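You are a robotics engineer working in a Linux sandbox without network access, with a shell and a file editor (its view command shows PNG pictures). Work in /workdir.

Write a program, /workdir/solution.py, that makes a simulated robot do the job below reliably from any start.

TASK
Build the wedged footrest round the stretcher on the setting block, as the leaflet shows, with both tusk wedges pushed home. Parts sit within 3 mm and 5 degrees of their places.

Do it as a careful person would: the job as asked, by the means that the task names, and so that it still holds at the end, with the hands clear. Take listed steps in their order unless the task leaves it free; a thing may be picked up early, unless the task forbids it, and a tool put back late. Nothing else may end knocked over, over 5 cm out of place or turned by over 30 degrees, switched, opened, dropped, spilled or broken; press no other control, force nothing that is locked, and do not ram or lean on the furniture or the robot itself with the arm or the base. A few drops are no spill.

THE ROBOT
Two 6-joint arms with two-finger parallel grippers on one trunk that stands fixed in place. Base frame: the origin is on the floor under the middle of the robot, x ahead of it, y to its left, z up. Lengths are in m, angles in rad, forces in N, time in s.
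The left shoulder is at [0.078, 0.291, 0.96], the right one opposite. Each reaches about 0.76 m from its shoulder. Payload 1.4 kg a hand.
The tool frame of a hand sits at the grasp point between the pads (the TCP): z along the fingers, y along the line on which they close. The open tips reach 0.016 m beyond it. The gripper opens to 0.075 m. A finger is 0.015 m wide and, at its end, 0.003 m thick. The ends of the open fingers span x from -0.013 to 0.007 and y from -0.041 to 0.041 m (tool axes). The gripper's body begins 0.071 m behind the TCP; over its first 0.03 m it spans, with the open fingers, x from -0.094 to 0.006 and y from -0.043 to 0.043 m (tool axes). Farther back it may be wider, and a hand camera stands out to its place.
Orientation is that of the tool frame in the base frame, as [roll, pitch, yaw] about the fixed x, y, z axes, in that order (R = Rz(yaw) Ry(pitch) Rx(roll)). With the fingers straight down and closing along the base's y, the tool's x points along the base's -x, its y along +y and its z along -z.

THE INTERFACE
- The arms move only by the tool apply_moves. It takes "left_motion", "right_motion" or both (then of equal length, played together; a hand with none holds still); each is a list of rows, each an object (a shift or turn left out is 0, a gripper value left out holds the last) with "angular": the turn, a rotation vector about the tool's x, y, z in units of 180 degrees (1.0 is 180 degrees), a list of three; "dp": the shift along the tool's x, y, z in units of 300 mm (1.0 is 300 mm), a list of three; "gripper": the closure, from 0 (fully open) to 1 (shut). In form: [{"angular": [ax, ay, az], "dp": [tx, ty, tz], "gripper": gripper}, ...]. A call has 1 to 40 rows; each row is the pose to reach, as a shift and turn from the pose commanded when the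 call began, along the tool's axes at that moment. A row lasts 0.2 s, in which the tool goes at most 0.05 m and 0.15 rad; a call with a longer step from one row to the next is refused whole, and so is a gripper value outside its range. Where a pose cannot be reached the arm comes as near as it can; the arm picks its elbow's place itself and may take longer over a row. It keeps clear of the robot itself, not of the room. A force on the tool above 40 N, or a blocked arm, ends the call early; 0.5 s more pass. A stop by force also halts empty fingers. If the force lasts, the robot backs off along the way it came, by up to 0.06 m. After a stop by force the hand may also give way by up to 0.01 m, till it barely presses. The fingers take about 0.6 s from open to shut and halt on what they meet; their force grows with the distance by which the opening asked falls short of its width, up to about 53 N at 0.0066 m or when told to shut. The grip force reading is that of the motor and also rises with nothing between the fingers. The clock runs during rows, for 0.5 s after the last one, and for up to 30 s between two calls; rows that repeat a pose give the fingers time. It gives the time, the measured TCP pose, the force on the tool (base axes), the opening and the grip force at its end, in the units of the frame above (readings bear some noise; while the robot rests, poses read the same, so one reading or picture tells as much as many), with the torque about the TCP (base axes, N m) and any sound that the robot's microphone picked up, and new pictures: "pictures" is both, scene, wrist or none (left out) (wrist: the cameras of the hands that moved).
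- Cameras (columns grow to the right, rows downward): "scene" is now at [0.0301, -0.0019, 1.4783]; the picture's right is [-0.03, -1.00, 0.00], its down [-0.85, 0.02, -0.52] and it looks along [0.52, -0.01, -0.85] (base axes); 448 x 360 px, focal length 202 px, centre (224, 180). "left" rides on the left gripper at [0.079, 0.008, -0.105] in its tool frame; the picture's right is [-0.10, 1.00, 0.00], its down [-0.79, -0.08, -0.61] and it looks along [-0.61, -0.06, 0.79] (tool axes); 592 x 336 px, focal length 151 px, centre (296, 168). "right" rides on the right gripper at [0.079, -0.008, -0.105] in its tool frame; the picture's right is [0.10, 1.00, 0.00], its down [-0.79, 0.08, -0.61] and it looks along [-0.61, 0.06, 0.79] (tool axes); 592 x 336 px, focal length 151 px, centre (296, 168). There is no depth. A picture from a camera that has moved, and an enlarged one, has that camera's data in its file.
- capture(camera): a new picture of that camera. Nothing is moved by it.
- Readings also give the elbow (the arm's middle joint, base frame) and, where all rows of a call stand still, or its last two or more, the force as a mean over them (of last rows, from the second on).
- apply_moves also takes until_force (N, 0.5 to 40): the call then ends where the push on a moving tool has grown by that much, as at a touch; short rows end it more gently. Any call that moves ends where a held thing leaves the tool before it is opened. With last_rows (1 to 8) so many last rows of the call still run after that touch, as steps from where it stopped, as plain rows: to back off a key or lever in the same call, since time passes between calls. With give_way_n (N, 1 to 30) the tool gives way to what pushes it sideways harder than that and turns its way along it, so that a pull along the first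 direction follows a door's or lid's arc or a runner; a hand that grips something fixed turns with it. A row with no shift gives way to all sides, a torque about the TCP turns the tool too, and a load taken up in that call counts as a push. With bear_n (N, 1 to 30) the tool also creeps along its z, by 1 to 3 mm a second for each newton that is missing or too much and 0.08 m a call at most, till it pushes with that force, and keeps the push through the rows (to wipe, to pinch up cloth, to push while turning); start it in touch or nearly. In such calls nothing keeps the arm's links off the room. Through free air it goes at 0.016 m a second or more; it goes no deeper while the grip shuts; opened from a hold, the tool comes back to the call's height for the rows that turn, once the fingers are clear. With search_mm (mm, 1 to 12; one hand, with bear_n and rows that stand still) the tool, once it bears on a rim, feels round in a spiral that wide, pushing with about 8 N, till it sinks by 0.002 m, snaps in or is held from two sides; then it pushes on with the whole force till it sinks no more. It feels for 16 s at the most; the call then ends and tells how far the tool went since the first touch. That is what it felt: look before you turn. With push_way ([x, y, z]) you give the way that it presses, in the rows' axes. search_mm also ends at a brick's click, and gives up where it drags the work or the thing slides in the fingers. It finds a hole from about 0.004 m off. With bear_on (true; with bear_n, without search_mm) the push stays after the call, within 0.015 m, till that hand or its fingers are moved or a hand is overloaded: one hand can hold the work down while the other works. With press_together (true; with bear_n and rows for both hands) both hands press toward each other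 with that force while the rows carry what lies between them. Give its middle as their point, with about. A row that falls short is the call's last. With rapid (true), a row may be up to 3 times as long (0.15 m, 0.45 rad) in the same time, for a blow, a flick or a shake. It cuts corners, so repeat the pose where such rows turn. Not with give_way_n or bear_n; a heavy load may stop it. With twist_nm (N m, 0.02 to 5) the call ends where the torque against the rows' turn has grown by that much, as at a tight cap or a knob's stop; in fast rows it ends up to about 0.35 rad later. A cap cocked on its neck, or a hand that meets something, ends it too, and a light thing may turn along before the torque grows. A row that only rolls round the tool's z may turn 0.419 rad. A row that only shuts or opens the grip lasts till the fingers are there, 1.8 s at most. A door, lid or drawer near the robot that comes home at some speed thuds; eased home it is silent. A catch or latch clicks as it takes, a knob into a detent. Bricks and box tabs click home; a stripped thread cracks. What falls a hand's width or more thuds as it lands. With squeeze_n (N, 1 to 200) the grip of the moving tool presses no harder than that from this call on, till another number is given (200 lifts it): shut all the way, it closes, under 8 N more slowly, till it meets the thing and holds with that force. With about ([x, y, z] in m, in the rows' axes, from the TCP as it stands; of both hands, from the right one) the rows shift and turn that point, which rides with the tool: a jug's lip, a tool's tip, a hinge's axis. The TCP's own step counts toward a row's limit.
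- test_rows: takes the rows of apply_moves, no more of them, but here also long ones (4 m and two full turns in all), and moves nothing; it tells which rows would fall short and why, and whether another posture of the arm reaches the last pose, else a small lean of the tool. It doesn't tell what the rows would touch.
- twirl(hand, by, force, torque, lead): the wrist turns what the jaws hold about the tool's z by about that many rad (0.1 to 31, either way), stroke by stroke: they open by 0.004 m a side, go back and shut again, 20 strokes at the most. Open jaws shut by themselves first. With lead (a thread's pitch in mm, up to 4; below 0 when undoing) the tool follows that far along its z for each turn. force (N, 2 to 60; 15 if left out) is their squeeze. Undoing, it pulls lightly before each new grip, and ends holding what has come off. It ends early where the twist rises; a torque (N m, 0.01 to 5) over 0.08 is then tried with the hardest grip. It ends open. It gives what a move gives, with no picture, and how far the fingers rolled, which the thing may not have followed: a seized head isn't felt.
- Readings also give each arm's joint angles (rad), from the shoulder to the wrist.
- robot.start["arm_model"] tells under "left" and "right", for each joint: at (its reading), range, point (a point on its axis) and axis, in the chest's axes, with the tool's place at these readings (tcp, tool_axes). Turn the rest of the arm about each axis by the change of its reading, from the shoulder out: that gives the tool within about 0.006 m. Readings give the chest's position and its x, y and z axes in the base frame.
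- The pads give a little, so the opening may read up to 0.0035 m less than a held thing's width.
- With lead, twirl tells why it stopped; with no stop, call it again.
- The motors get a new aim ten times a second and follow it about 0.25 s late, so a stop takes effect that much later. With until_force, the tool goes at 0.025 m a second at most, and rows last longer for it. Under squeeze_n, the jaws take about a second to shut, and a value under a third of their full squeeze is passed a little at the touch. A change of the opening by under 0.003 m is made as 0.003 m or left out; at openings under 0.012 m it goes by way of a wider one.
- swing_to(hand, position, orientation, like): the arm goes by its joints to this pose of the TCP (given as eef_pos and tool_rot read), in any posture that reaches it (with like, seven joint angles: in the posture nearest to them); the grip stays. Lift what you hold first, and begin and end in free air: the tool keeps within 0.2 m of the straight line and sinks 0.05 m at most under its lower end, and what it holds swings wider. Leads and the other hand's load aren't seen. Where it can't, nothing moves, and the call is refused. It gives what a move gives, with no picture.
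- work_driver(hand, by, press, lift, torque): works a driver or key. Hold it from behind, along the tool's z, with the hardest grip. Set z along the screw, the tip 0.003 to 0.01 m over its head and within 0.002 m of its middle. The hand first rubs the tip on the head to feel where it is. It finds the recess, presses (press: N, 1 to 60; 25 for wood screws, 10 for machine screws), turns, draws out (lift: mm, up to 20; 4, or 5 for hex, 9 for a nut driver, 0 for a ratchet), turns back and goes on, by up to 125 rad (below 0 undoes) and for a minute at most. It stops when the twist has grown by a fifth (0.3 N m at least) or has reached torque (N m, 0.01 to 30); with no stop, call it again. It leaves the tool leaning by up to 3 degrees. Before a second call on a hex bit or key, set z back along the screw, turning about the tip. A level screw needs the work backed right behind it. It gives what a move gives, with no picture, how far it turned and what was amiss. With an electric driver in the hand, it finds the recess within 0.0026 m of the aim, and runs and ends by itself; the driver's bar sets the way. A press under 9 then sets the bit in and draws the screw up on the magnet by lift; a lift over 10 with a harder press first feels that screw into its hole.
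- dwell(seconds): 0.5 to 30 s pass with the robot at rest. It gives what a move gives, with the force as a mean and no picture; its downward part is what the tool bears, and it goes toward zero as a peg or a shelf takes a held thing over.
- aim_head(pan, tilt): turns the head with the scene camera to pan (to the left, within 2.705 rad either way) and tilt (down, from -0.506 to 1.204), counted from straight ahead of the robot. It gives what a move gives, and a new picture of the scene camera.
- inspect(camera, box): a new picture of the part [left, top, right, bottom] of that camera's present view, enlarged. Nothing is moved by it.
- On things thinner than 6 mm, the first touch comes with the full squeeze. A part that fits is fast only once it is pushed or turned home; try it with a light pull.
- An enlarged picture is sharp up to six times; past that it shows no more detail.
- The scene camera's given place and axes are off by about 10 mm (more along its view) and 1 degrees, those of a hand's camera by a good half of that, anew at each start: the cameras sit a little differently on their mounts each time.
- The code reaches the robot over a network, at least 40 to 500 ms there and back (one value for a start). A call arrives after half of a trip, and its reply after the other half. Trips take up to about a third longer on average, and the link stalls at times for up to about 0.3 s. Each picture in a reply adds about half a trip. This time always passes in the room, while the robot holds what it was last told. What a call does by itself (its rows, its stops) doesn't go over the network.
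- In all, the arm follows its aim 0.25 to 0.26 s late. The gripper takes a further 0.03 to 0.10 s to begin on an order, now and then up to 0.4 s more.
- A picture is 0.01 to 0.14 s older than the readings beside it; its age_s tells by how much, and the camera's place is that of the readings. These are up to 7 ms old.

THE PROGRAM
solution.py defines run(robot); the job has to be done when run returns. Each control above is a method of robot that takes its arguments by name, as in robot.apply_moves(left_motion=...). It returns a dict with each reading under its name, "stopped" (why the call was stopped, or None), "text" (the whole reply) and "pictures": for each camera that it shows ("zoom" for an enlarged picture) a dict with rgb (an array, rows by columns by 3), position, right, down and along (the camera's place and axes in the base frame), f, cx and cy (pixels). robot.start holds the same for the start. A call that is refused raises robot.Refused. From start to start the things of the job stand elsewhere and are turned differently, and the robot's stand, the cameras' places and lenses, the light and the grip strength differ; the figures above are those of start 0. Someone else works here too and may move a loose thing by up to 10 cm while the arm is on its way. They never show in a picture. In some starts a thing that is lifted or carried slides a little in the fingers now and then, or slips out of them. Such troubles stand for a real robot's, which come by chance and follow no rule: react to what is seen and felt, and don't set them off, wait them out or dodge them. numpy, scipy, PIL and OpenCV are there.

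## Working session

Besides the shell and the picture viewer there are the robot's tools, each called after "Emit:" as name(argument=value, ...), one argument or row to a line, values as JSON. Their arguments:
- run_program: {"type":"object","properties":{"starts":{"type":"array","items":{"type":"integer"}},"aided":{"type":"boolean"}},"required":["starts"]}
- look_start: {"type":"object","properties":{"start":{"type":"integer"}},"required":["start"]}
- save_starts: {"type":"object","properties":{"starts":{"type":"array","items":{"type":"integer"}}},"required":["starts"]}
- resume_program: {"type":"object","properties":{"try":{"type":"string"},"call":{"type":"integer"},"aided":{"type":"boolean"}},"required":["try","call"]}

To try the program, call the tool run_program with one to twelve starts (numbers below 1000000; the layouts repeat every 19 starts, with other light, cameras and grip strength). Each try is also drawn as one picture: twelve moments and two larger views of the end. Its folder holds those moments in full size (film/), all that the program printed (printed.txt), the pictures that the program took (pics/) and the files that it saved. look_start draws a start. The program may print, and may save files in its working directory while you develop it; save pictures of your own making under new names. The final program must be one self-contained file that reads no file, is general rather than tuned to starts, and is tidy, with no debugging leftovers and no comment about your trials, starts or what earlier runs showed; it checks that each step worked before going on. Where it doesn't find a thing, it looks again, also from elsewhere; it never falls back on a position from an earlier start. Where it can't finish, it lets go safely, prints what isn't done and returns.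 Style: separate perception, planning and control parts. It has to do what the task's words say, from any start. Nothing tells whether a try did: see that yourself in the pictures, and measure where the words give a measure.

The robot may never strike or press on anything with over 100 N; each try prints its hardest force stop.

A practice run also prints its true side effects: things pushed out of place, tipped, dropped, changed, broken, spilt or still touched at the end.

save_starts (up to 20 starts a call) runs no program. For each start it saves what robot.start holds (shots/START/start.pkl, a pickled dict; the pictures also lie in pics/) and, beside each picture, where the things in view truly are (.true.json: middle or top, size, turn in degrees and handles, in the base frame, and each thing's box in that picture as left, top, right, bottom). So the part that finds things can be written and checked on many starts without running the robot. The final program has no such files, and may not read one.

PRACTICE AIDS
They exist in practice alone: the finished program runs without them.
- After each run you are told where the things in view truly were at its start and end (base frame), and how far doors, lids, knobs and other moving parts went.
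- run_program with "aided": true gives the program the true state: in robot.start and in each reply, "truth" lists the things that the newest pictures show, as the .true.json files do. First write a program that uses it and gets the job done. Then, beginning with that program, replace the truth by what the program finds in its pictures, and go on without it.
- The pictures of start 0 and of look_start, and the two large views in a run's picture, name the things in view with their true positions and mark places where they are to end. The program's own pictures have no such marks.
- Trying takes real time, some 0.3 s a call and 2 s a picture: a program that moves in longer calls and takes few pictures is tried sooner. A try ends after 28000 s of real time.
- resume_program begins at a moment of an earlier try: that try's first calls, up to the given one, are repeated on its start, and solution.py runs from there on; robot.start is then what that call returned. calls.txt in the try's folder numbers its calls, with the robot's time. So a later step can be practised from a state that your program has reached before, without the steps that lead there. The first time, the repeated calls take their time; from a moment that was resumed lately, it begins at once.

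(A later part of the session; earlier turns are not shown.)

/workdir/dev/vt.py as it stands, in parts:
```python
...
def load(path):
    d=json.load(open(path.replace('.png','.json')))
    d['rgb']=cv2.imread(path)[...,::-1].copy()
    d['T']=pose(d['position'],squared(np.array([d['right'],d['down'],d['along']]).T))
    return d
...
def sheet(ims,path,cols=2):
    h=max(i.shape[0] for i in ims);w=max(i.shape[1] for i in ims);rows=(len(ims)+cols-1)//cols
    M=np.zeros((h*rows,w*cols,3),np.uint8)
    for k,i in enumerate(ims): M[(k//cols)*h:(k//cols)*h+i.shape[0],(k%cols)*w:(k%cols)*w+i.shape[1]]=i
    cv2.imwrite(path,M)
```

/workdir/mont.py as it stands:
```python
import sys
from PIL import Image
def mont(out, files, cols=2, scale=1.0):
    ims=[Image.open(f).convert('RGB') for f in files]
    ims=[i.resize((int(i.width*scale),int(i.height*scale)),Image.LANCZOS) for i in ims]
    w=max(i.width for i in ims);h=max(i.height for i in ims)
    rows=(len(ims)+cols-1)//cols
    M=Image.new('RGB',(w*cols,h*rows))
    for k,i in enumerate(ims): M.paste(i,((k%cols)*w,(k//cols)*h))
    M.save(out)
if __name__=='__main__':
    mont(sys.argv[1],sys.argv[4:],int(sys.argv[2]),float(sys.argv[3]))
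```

```bash
cd /workdir; cut -c1-250 runs/005_start0/printed.txt | grep -v -E "^(left_|right_|chest|head|left j)" | cut -c1-210
```

```text
1 right t 1.8 cmd [ 0.27 -0.3   0.98] err mm [0.5 0.2 0.7] deg [-0.21  0.29  0.09] F [0.5, -1.4, -0.4] w 0.0751 
2 left t 4.9 cmd [0.42 0.42 0.8 ] err mm [-4.2  0.5  1.3] deg [0.78 0.   0.09] F [-3.8, -1.3, 0.8] w 0.0751 
3 left t 6.4 cmd [0.42 0.42 0.8 ] err mm [-4.4  1.3  1.7] deg [0.78 0.   0.21] F [-0.3, 0.3, -0.1] w 0.0751 
7 left t 9.1 cmd [0.42 0.42 0.8 ] err mm [-3.2  1.2  1.1] deg [0.78 0.   0.09] F [-0.4, -0.4, 0.1] w 0.0381 
11 left t 11.6 cmd [0.42 0.42 0.8 ] err mm [-3.2  1.5  0.8] deg [0.78 0.   0.21] F [-0.5, -0.2, 0.5] w 0.0 
15 right t 13.9 cmd [ 0.27 -0.3   0.98] err mm [0.1 0.2 0.6] deg [-0.21  0.29  0.09] F [-0.2, -0.7, 1.2] w 0.0751 
19 right t 16.9 cmd [ 0.27 -0.3   0.98] err mm [0.3 0.  0.6] deg [-0.21  0.29  0.09] F [0.7, -0.4, -0.7] w 0.0381 
23 right t 19.4 cmd [ 0.27 -0.3   0.98] err mm [0.  0.3 0.6] deg [-0.21  0.29  0.09] F [0.3, -0.2, 0.0] w 0.0 
27 left t 21.9 cmd [0.42 0.42 0.95] err mm [-1.5 -0.9 -5.5] deg [ 0.26  0.52 -0.04] F [-0.6, 0.0, -2.0] w 0.0 
28 left t 24.6 cmd [0.33 0.14 0.9 ] err mm [-2.1 -0.3 -0.5] deg [-0.61  0.12 -0.21] F [-0.6, 0.1, -1.5] w 0.0751 
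29 right t 27.7 cmd [ 0.33 -0.03  0.93] err mm [ 0.9 -3.9  1. ] deg [-0.12  0.02 -0.6 ] F [-2.4, -2.6, -1.1] w 0.0 
34 left t 31.1 cmd [0.33 0.14 0.9 ] err mm [ 0.6  0.4 -0.5] deg [ 0.15 -0.15  0.28] F [0.5, 0.7, 0.6] w 0.0751 
37 left t 35.1 cmd [0.33 0.14 0.9 ] err mm [-0.3 -0.3 -0.4] deg [ 0.35  0.19 -0.22] F [2.0, 0.0, -1.4] w 0.0751 
40 right t 37.3 cmd [ 0.3  -0.15  0.95] err mm [-0.4  0.  -2.9] deg [ 0.04  0.2  -0.02] F [-2.3, -0.5, -1.8] w 0.0 
41 left t 39.3 cmd [0.395 0.027 0.88 ] err mm [2.2 2.2 0.2] deg [-0.25 -0.45  0.72] F [-4.9, 2.9, -1.2] w 0.0381 
42 left t 41.4 cmd [0.395 0.027 0.812] err mm [ 1.2 -0.3  4.4] deg [-0.17 -0.26  0.32] F [0.4, 0.6, -0.1] w 0.0381 
43 left t 43.2 cmd [0.395 0.027 0.812] err mm [1.1 0.1 2.2] deg [-0.27 -0.33  0.2 ] F [0.3, -0.2, 1.5] w 0.0144 
44 left t 44.5 cmd [0.395 0.027 0.9  ] err mm [-0.6  1.6 -2.7] deg [0.27 0.33 0.32] F [-3.6, 1.7, -1.7] w 0.0144 
45 left t 46.0 cmd [0.34 0.12 0.92] err mm [-0.3 -2.8 -0.4] deg [0.43 0.29 0.2 ] F [3.5, -1.7, 1.8] w 0.0144 
46 right t 47.7 cmd [ 0.33 -0.03  0.92] err mm [ 1.3 -1.3  0.7] deg [-0.29 -0.44 -0.26] F [-1.3, -3.2, -0.1] w 0.0 
   truth {'name': 'tusk wedge', 'centre': [0.336, 0.117, 0.882], 'size': [0.016, 0.012, 0.064], 'yaw': -91.0, 'tilt': 1, 'foot_top_z': [0.85, 0.915]}
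   truth {'name': 'tusk wedge', 'centre': [0.43, -0.193, 0.777], 'size': [0.016, 0.012, 0.064], 'yaw': -81.0, 'tilt': 0, 'foot_top_z': [0.745, 0.809]}
49 left t 51.2 cmd [0.34 0.12 0.92] err mm [-0.4  2.2 -1.9] deg [0.16 0.4  0.41] F [-2.6, 1.7, -1.1] w 0.0144 
   truth {'name': 'tusk wedge', 'centre': [0.339, 0.125, 0.883], 'size': [0.016, 0.012, 0.064], 'yaw': -161.0, 'tilt': 3, 'foot_top_z': [0.851, 0.915]}
   truth {'name': 'tusk wedge', 'centre': [0.43, -0.193, 0.777], 'size': [0.016, 0.012, 0.064], 'yaw': -81.0, 'tilt': 0, 'foot_top_z': [0.745, 0.809]}
54 right t 54.0 cmd [ 0.3  -0.15  0.95] err mm [-2.1 -0.6 -0.6] deg [0.18 0.55 0.  ] F [-0.6, -0.7, -1.1] w 0.0 
55 left t 56.9 cmd [0.3 0.1 0.8] err mm [3.5 0.3 8.1] deg [ 0.09 -0.4  -0.78] F [2.3, -1.1, 7.5] w 0.0144 
56 left t 58.6 cmd [0.3 0.1 0.8] err mm [ 3.1 -0.2  1.7] deg [ 0.32 -0.29 -0.43] F [-0.1, -0.1, 0.3] w 0.0525 
57 left t 60.3 cmd [0.3  0.1  0.95] err mm [ 0.4  0.9 -3.9] deg [ 0.38  0.23 -0.03] F [-1.6, 1.2, -2.0] w 0.0751 
58 left t 63.0 cmd [0.503 0.277 0.9  ] err mm [0.6 2.4 0.6] deg [ 0.48 -0.12  0.41] F [4.9, -0.3, 0.4] w 0.0751 
59 left t 65.7 cmd [0.503 0.277 0.757] err mm [0.7 1.  3. ] deg [ 0.33 -0.46  0.16] F [0.0, 0.9, 0.6] w 0.0751 
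62 left t 67.9 cmd [0.503 0.277 0.757] err mm [ 0.3 -0.2  2.5] deg [ 0.17 -0.33  0.02] F [-0.6, 1.1, 1.0] w 0.0577 
   truth {'name': 'tread board', 'centre': [0.504, 0.277, 0.749], 'size': [0.28, 0.058, 0.018], 'yaw': -5.0, 'tilt': 0, 'foot_top_z': [0.74, 0.758]}
   truth {'name': 'tread board', 'centre': [0.491, 0.414, 0.749], 'size': [0.28, 0.058, 0.018], 'yaw': -4.0, 'tilt': 0, 'foot_top_z': [0.74, 0.758]}
63 left t 70.1 cmd [0.503 0.277 0.95 ] err mm [-0.8 -0.1 -4.7] deg [0.14 0.59 0.11] F [-2.1, -0.8, -2.4] w 0.0573 
   truth {'name': 'tread board', 'centre': [0.503, 0.277, 0.934], 'size': [0.28, 0.058, 0.018], 'yaw': -5.0, 'tilt': 1, 'foot_top_z': [0.923, 0.945]}
   truth {'name': 'tread board', 'centre': [0.491, 0.414, 0.749], 'size': [0.28, 0.058, 0.018], 'yaw': -4.0, 'tilt': 0, 'foot_top_z': [0.74, 0.758]}
64 left t 72.1 cmd [0.4  0.14 1.  ] err mm [ 0.8 -2.4 -6.1] deg [-0.09  0.72 -0.28] F [0.9, 0.4, -0.7] w 0.0573 
   truth {'name': 'tread board', 'centre': [0.402, 0.138, 0.982], 'size': [0.28, 0.058, 0.018], 'yaw': -1.0, 'tilt': 1, 'foot_top_z': [0.972, 0.992]}
   truth {'name': 'tread board', 'centre': [0.491, 0.414, 0.749], 'size': [0.28, 0.058, 0.018], 'yaw': -4.0, 'tilt': 0, 'foot_top_z': [0.74, 0.758]}
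65 right t 74.2 cmd [0.28 0.   0.88] err mm [ 1.5 -1.5  0.3] deg [-0.   -0.28 -0.16] F [1.2, 1.1, 0.3] w 0.0 
   truth {'name': 'tread board', 'centre': [0.402, 0.138, 0.982], 'size': [0.28, 0.058, 0.018], 'yaw': -1.0, 'tilt': 0, 'foot_top_z': [0.972, 0.992]}
   truth {'name': 'tread board', 'centre': [0.491, 0.414, 0.749], 'size': [0.28, 0.058, 0.018], 'yaw': -4.0, 'tilt': 0, 'foot_top_z': [0.74, 0.758]}
68 right t 76.6 cmd [ 0.3  -0.15  0.95] err mm [-1.9  2.1  1.2] deg [ 0.39 -0.12  0.11] F [-0.6, 0.5, -0.5] w 0.0 
69 left t 78.6 cmd [0.503 0.277 0.95 ] err mm [-0.5 -0.3 -3.6] deg [0.12 0.37 0.4 ] F [-0.8, -0.8, -1.4] w 0.0573 
70 left t 82.0 cmd [0.503 0.277 0.757] err mm [-1.   2.2  2.5] deg [0.22 0.18 0.3 ] F [-3.0, -0.2, 3.2] w 0.0573 
71 left t 83.7 cmd [0.503 0.277 0.757] err mm [-0.3  1.2  2.8] deg [0.26 0.01 0.03] F [-0.7, -0.3, 0.0] w 0.0744 
72 left t 85.8 cmd [0.45  0.277 0.95 ] err mm [-0.9  1.6 -6.8] deg [ 0.36  0.46 -0.14] F [-0.4, 0.9, -1.1] w 0.0744 
73 left t 88.1 cmd [0.45  0.277 0.95 ] err mm [-0.4  0.1 -2.2] deg [ 0.28  0.26 -0.01] F [-1.7, -0.3, -1.6] w 0.0 
74 left t 89.3 cmd [0.46 0.27 0.87] err mm [0.6 0.2 1.1] deg [0.39 0.14 0.26] F [-0.4, 0.8, 1.7] w 0.0 
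78 left t 91.5 cmd [0.45  0.277 0.95 ] err mm [ 1.2  3.6 -6.2] deg [-0.21  0.38  0.16] F [0.3, -0.2, -1.3] w 0.0 
79 right t 94.1 cmd [ 0.4  -0.25  0.95] err mm [-1.3  2.2  0.4] deg [ 0.32 -0.6   0.44] F [-1.9, -0.5, -0.5] w 0.0455 
80 right t 95.6 cmd [ 0.47  -0.305  0.9  ] err mm [-0.6 -0.6  0.8] deg [-0.39  0.18 -0.19] F [-3.4, -0.2, -0.4] w 0.0455 
81 right t 98.3 cmd [ 0.47  -0.305  0.765] err mm [20.6  2.5 29.9] deg [ 0.73 -5.14  0.18] F [-5.0, -1.0, 9.7] w 0.0455 
82 right t 100.0 cmd [ 0.47  -0.305  0.765] err mm [17.3  1.6 23.7] deg [ 0.72 -4.05  0.31] F [-0.3, -0.4, 8.5] w 0.0 
   truth {'name': 'notched rail', 'centre': [0.507, -0.302, 0.756], 'size': [0.26, 0.012, 0.032], 'yaw': 4.0, 'tilt': 0, 'foot_top_z': [0.74, 0.772]}
   truth {'name': 'notched rail', 'centre': [0.499, -0.423, 0.756], 'size': [0.26, 0.012, 0.032], 'yaw': 148.0, 'tilt': 0, 'foot_top_z': [0.74, 0.772]}
83 right t 102.2 cmd [ 0.47  -0.305  0.95 ] err mm [-1.6  1.4 -5.9] deg [0.57 0.36 0.03] F [1.7, -0.7, 0.4] w 0.0 
   truth {'name': 'notched rail', 'centre': [0.507, -0.301, 0.756], 'size': [0.26, 0.012, 0.032], 'yaw': 4.0, 'tilt': 0, 'foot_top_z': [0.74, 0.772]}
   truth {'name': 'notched rail', 'centre': [0.499, -0.423, 0.756], 'size': [0.26, 0.012, 0.032], 'yaw': 148.0, 'tilt': 0, 'foot_top_z': [0.74, 0.772]}
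84 right t 104.6 cmd [ 0.38 -0.1   0.93] err mm [0.3 0.5 0.1] deg [0.2  0.2  0.13] F [-3.4, -3.1, -2.6] w 0.0 
   truth {'name': 'notched rail', 'centre': [0.507, -0.301, 0.756], 'size': [0.26, 0.012, 0.032], 'yaw': 4.0, 'tilt': 0, 'foot_top_z': [0.74, 0.772]}
   truth {'name': 'notched rail', 'centre': [0.499, -0.423, 0.756], 'size': [0.26, 0.012, 0.032], 'yaw': 148.0, 'tilt': 0, 'foot_top_z': [0.74, 0.772]}
85 left t 107.2 cmd [0.3  0.1  0.95] err mm [2.3 0.6 0.2] deg [0.17 0.04 0.14] F [-2.3, 0.9, -1.9] w 0.0 
86 left t 108.5 cmd [0.3  0.02 0.94] err mm [-1.8  2.5  1.1] deg [ 0.25  0.17 -0.05] F [-0.8, 1.8, -0.6] w 0.0 
   truth {'name': 'notched rail', 'centre': [0.507, -0.301, 0.756], 'size': [0.26, 0.012, 0.032], 'yaw': 4.0, 'tilt': 0, 'foot_top_z': [0.74, 0.772]}
   truth {'name': 'notched rail', 'centre': [0.499, -0.423, 0.756], 'size': [0.26, 0.012, 0.032], 'yaw': 148.0, 'tilt': 0, 'foot_top_z': [0.74, 0.772]}
89 left t 110.2 cmd [0.3  0.02 0.89] err mm [-2.   0.9  2.9] deg [-0.08 -0.1  -0.11] F [0.1, -0.6, 1.0] w 0.0 
   truth {'name': 'notched rail', 'centre': [0.507, -0.301, 0.756], 'size': [0.26, 0.012, 0.032], 'yaw': 4.0, 'tilt': 0, 'foot_top_z': [0.74, 0.772]}
   truth {'name': 'notched rail', 'centre': [0.499, -0.423, 0.756], 'size': [0.26, 0.012, 0.032], 'yaw': 148.0, 'tilt': 0, 'foot_top_z': [0.74, 0.772]}
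92 left t 113.0 cmd [0.35 0.1  0.92] err mm [-0.9 -1.4  0.2] deg [-0.08  0.01 -0.76] F [-1.5, 0.9, -0.9] w 0.0 
93 right t 115.1 cmd [ 0.4  -0.3   0.95] err mm [ 3.3  0.8 -0.2] deg [-0.15 -0.2  -0.12] F [-0.8, 0.0, 0.2] w 0.0 
94 left t 117.0 cmd [0.48 0.05 0.85] err mm [-4.4  0.1  0.3] deg [0.25 0.22 0.22] F [-2.2, 1.0, 0.0] w 0.0 
98 left t 119.9 cmd [0.35 0.15 0.92] err mm [-1.2 -0.9 -2.6] deg [ 0.32  0.26 -0.44] F [2.0, -0.4, 0.4] w 0.0 
99 left t 121.5 cmd [0.33 0.2  0.8 ] err mm [-0.8 -2.8 -0.2] deg [ 0.44 -0.51  0.32] F [0.8, -0.1, 1.1] w 0.0 
100 left t 123.6 cmd [0.33  0.2   0.765] err mm [-1.2 -0.4  1.6] deg [ 0.44 -0.51  0.21] F [0.0, -0.7, -0.1] w 0.0 
[0.02, 0.03, 0.05]
101 left t 125.3 cmd [0.33  0.2   0.755] err mm [ 0.  -0.4  0.9] deg [ 0.44 -0.4   0.32] F [-0.3, -0.3, -0.1] w 0.0 
[0.01, 0.01, -0.01]
102 left t 127.0 cmd [0.33  0.2   0.745] err mm [ 0.2 -0.7  9.8] deg [ 0.32 -0.4   0.21] F [-0.8, 1.0, 7.7] w 0.0 
[0.03, 0.01, -0.03]
103 left t 128.7 cmd [0.33  0.2   0.735] err mm [ 0.6 -0.2 19.4] deg [0.61 0.29 0.2 ] F [-1.8, 1.3, 14.3] w 0.0 
[0.04, 0.06, 0.0]
104 left t 130.4 cmd [0.33 0.2  0.72] err mm [ 0.7 -0.6 33.6] deg [0.38 0.8  0.09] F [-2.6, 1.3, 27.1] w 0.0 
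[0.02, 0.04, -0.03]
105 left t 131.9 cmd [0.33 0.2  0.7 ] err mm [-3.6  0.9 58.3] deg [0.72 2.81 0.07] F [-0.2, -0.3, 1.4] w 0.0 stopped in row 5 (left hand): the force on the tool passed its limit at 41 N (the readings are from a
   SHORT []
[0.01, 0.05, 0.01]
106 left t 133.9 cmd [0.33 0.2  0.68] err mm [-6.7  1.8 79.2] deg [0.43 4.41 0.19] F [1.0, 0.7, 0.8] w 0.0 stopped in row 7 (left hand): the force on the tool passed its limit at 48 N (the readings are from aft
   SHORT []
[0.02, 0.07, 0.0]
107 left t 135.9 cmd [0.33 0.2  0.7 ] err mm [-8.6  2.1 59.3] deg [0.32 5.1  0.08] F [0.2, -1.1, 0.6] w 0.0 stopped in row 7 (left hand): the force on the tool passed its limit at 44 N (the readings are from af
   SHORT []
[-0.03, 0.05, -0.02]
108 left t 138.0 cmd [0.33 0.2  0.73] err mm [ 0.5 -1.1 23.8] deg [-0.61  1.32 -0.08] F [-0.9, 0.9, 27.5] w 0.0 
[0.05, -0.22, 0.01]
109 left t 140.5 cmd [0.33 0.2  0.78] err mm [  7.5  -4.7 -10.1] deg [-0.89 -1.83 -0.11] F [0.7, -0.5, 0.0] w 0.0 
[-0.03, 0.02, -0.04]
110 left t 142.2 cmd [0.33  0.2   0.765] err mm [ 7.  -4.3 -6.8] deg [-0.89 -2.01  0.02] F [0.7, 0.7, 1.0] w 0.0 
clock: 148.9
stops so far: 3, the hardest at 48 N
clock: 150.1
stops so far: 3, the hardest at 48 N
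clock: 153.6
stops so far: 3, the hardest at 48 N
```

View /workdir/runs/005_start0/film.png

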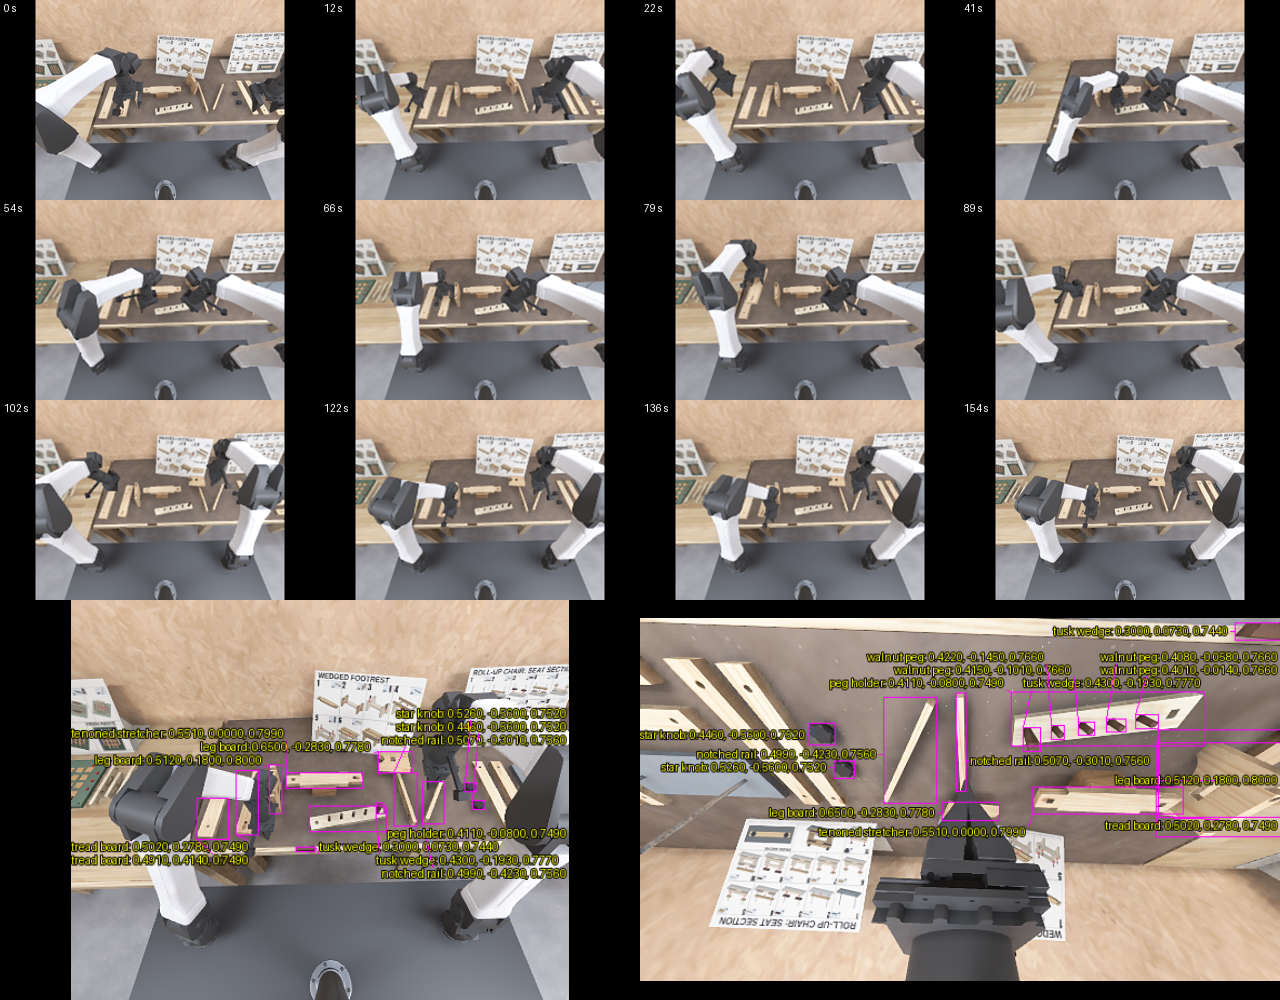

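```bash
cd /workdir; R=runs/005_start0/pics; ls $R | grep png | tr '\n' ' '; Z=($(ls $R/*zoom.png)); python3 mont.py v/a.png 3 1.05 ${Z[@]:0:12};  python3 mont.py v/b.png 3 1.05 ${Z[@]:12:15}
```

```text
000_left.png 000_right.png 000_scene.png 005_left.png 006_zoom.png 007_zoom.png 009_left.png 010_zoom.png 011_zoom.png 014_left.png 015_zoom.png 016_zoom.png 018_right.png 019_zoom.png 020_zoom.png 023_right.png 024_zoom.png 025_zoom.png 027_right.png 028_zoom.png 029_zoom.png 035_right.png 036_zoom.png 037_right.png 038_zoom.png 040_right.png 041_zoom.png 044_right.png 045_zoom.png 055_right.png 056_zoom.png 058_right.png 059_zoom.png 060_left.png 061_zoom.png 071_left.png 072_zoom.png 073_left.png 074_left.png 075_left.png 078_right.png 079_zoom.png 090_left.png 091_zoom.png 092_zoom.png 098_right.png 099_right.png 101_right.png 105_left.png 106_zoom.png 108_left.png 109_zoom.png 114_left.png 115_zoom.png 116_zoom.png 
```

View /workdir/v/a.png

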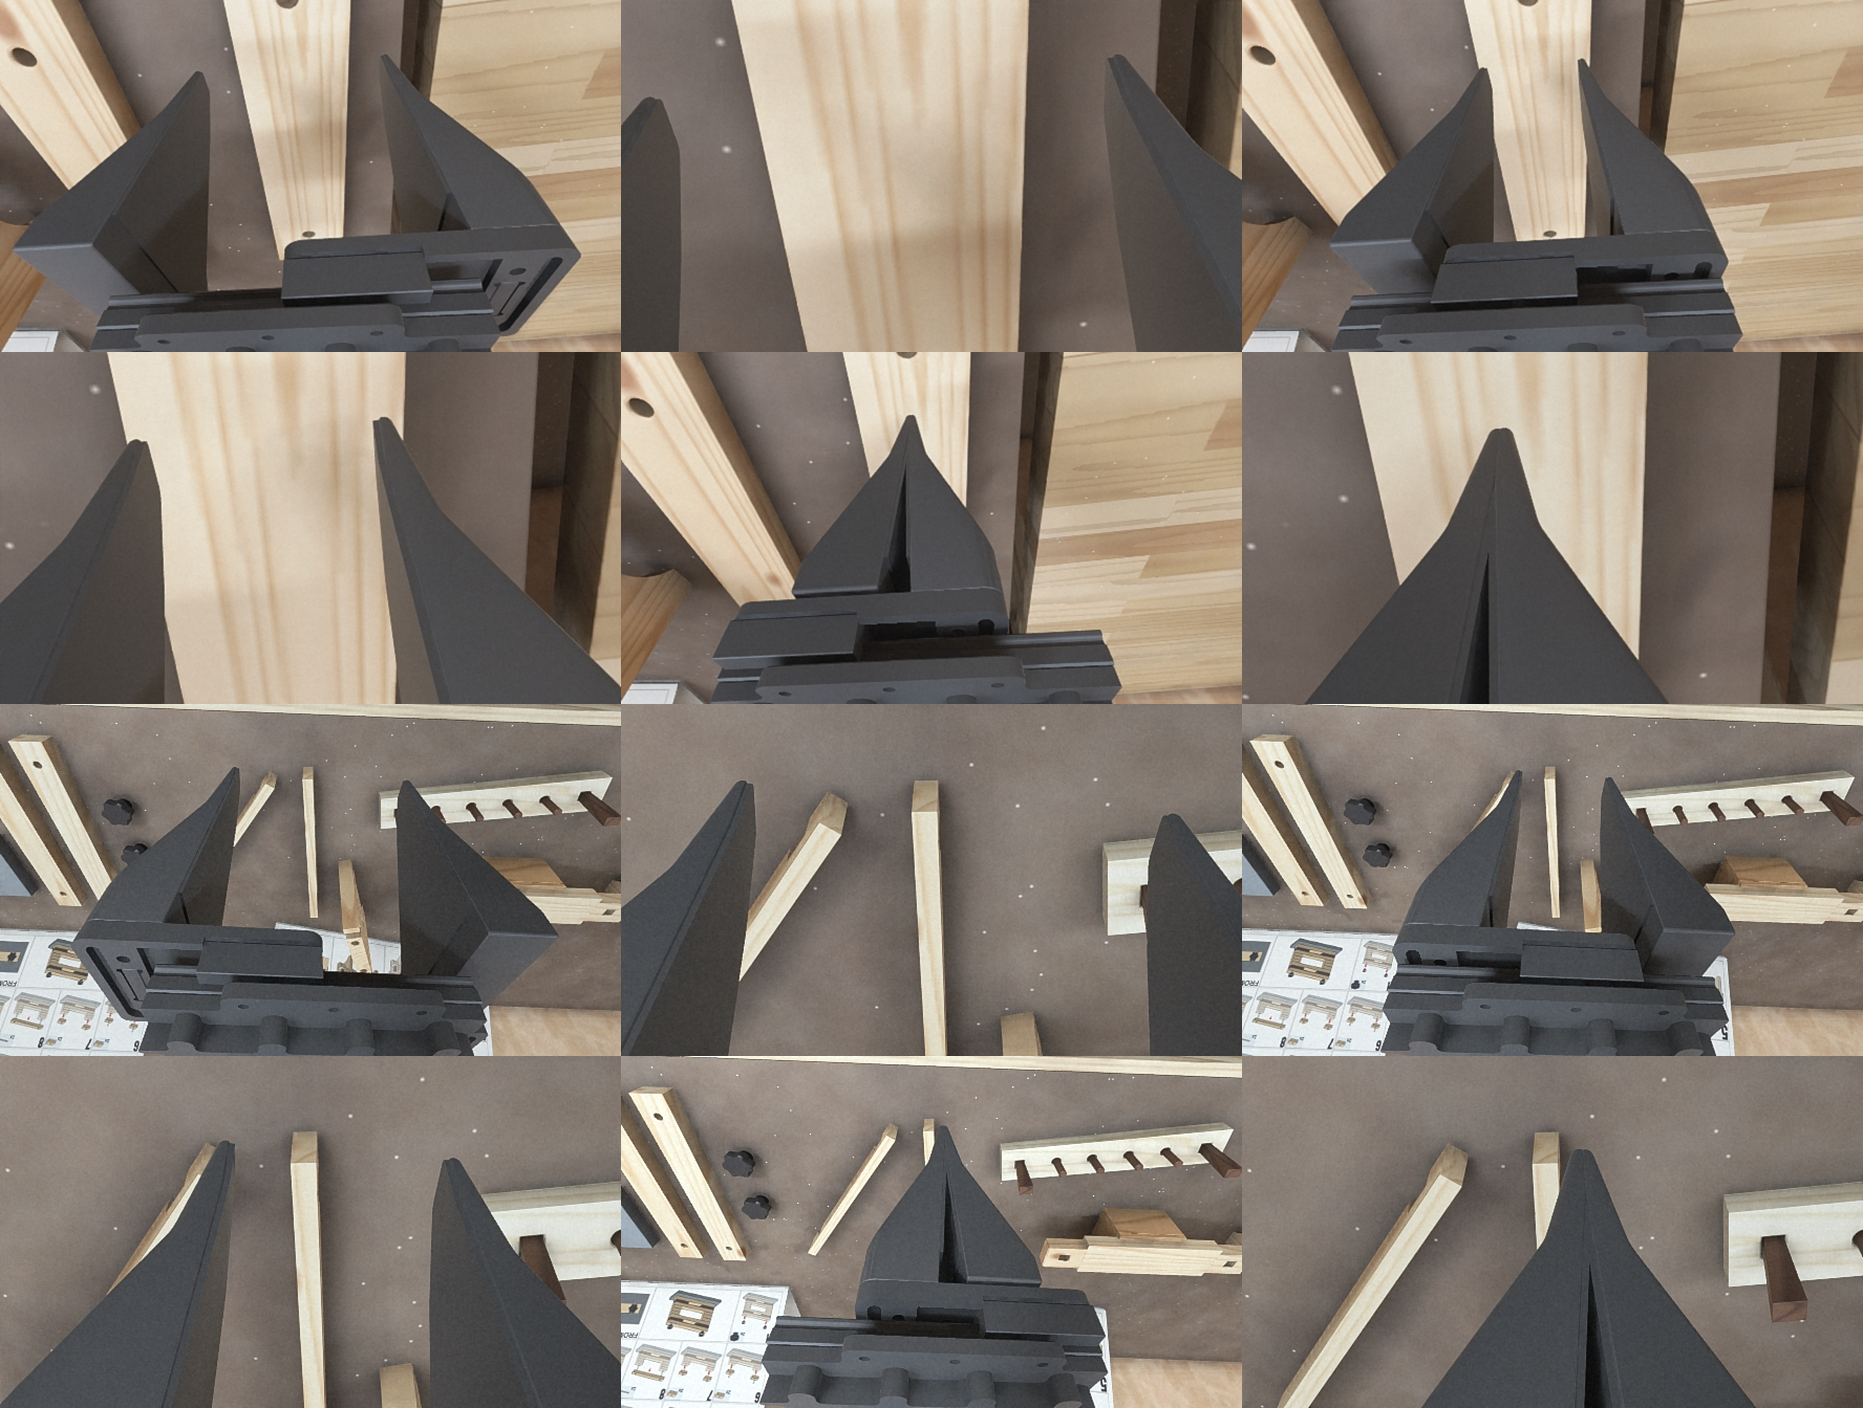

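View /workdir/v/b.png

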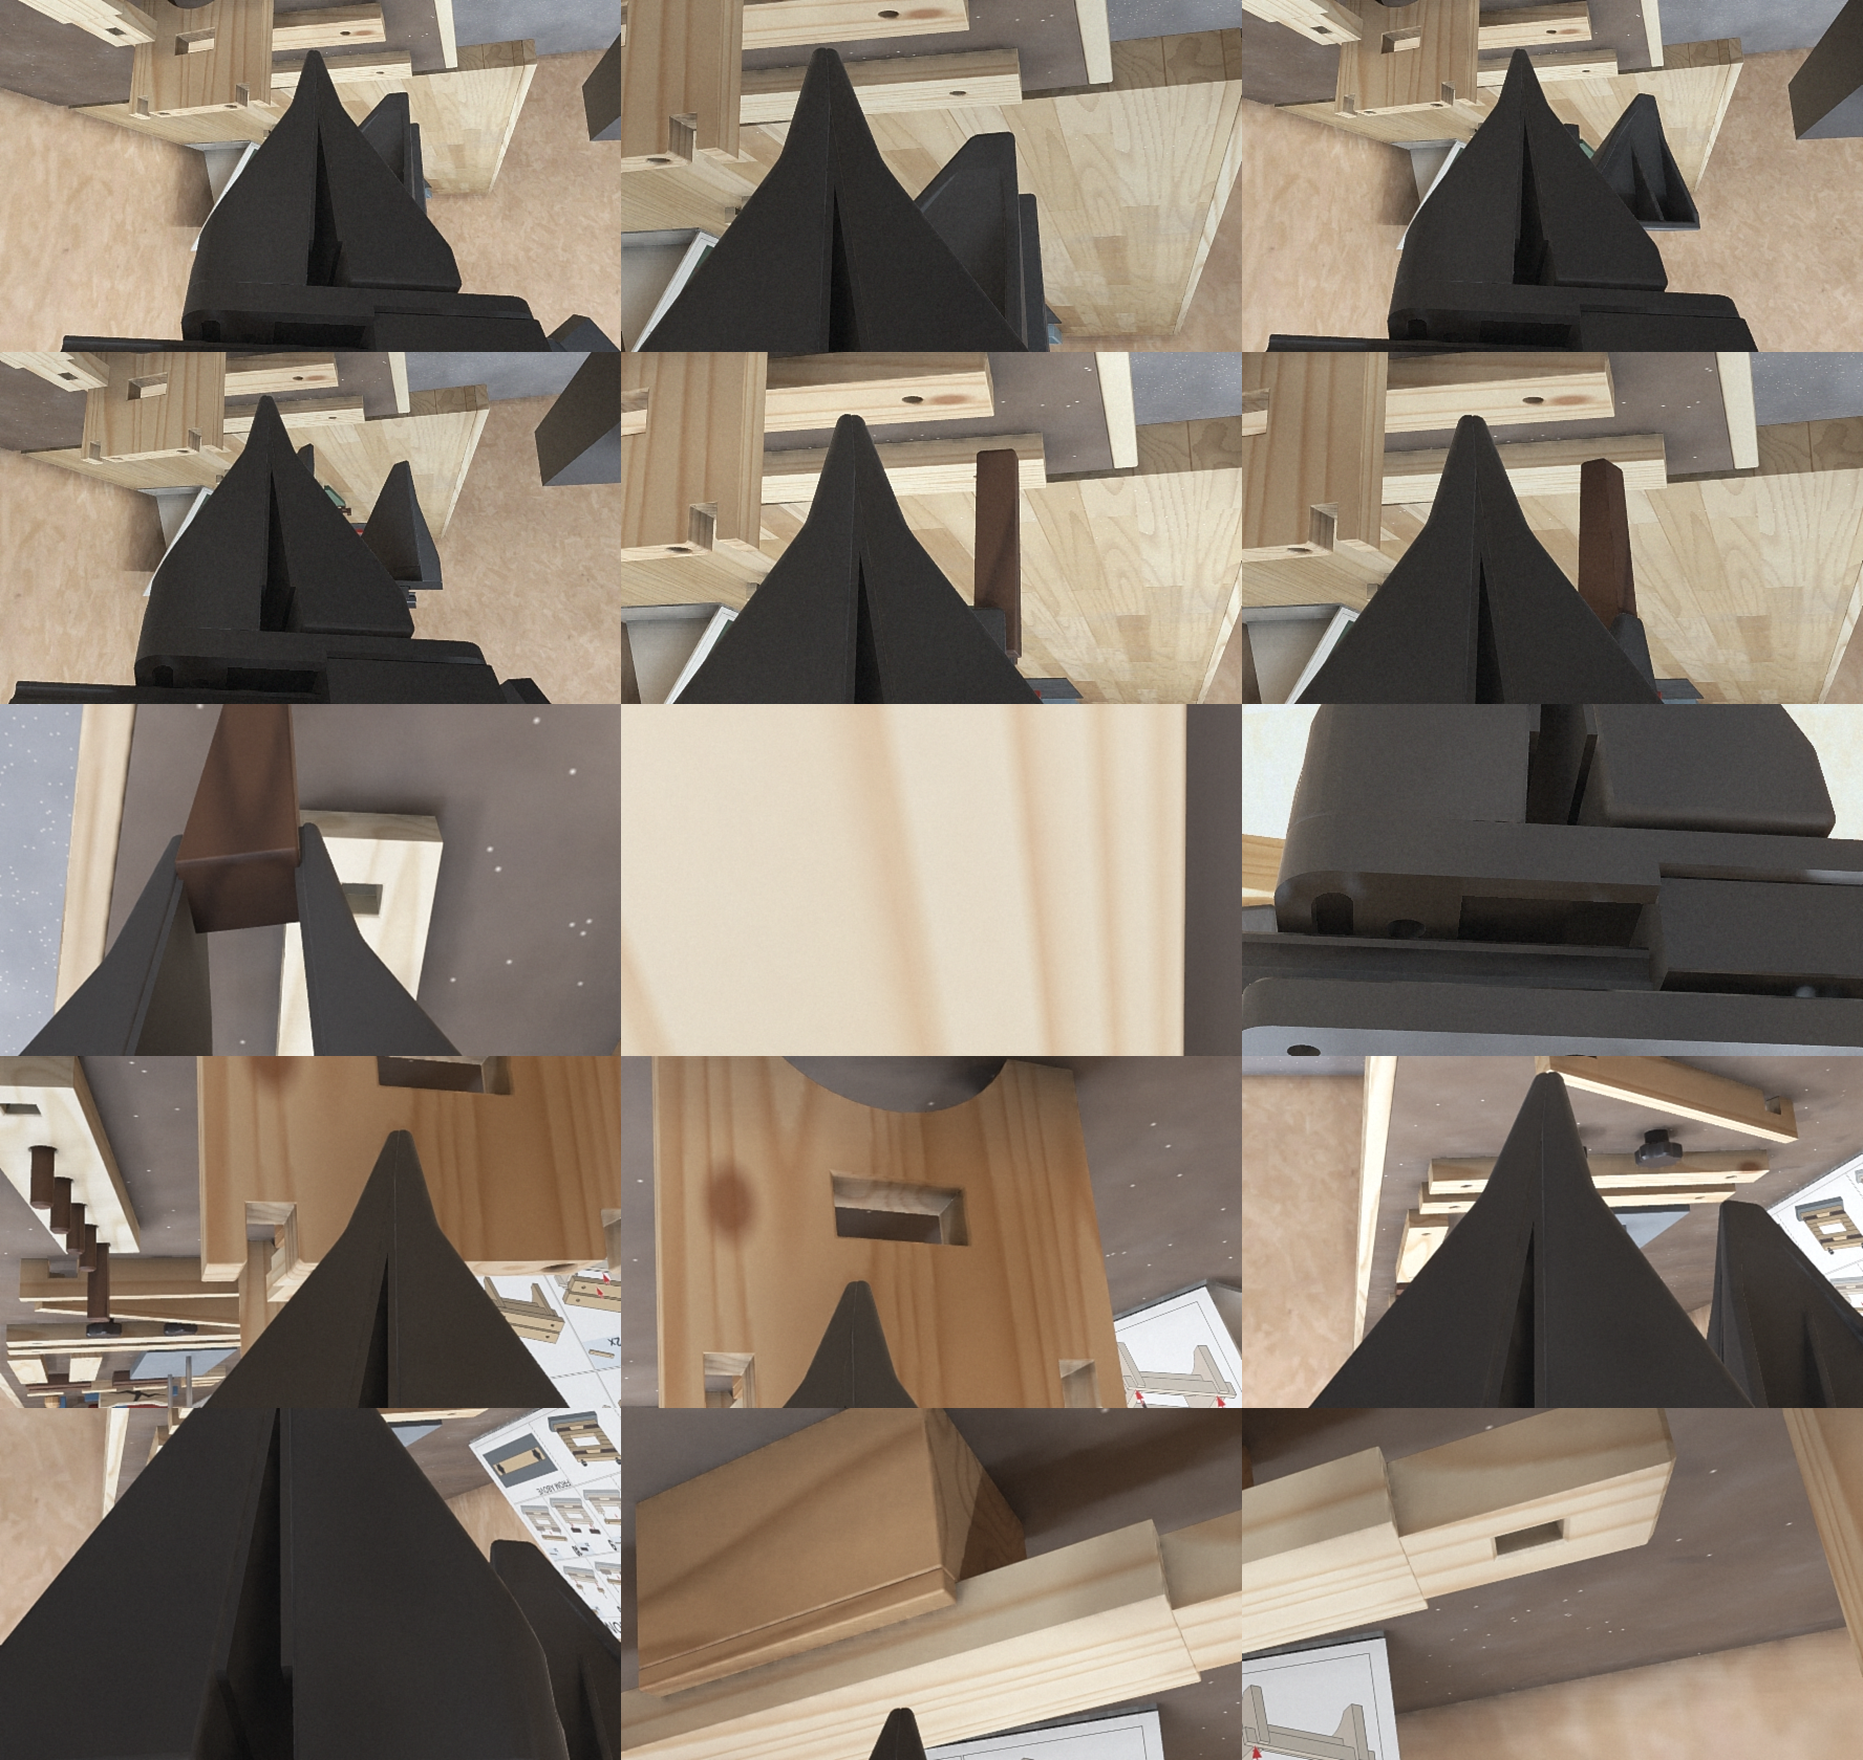

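```bash
cd /workdir/dev; cat > grid.py <<'EOF'
import sys,cv2,numpy as np
def grid(path,scale=2,gamma=0.6,box=None,step=50):
    im=cv2.imread(path); im=((im/255.)**gamma*255).astype(np.uint8)
    x0,y0=0,0
    if box: x0,y0,x1,y1=box; im=im[y0:y1,x0:x1]
    im=cv2.resize(im,None,fx=scale,fy=scale,interpolation=cv2.INTER_CUBIC)
    for x in range(-(x0%step),im.shape[1]//scale+1,step):
        for y in range(-(y0%step),im.shape[0]//scale+1,step):
            cv2.drawMarker(im,(int((x+.5)*scale),int((y+.5)*scale)),(0,0,255),cv2.MARKER_CROSS,7,1)
        cv2.putText(im,str(x+x0),(x*scale,10),0,0.4,(255,0,0))
    for y in range(-(y0%step),im.shape[0]//scale+1,step): cv2.putText(im,str(y+y0),(0,y*scale),0,0.4,(255,0,0))
    return im
EOF
python3 - <<'EOF'
exec(open('vt.py').read()); exec(open('grid.py').read())
R='../runs/005_start0/pics/'
sheet([grid(R+'006_zoom.png',3),grid(R+'010_zoom.png',3)],'../v/a.png',1)
sheet([grid(R+'007_zoom.png',2),grid(R+'011_zoom.png',2),grid(R+'016_zoom.png',2)],'../v/b.png',1)
for n in('006','007','010','011'): d=load(R+n+'_zoom.png');print(d['f'],d['cx'],d['cy'])
EOF
```

```text
301.4 296.0 104.0
753.6 296.0 183.0
301.4 296.0 104.0
753.6 296.0 183.0
```

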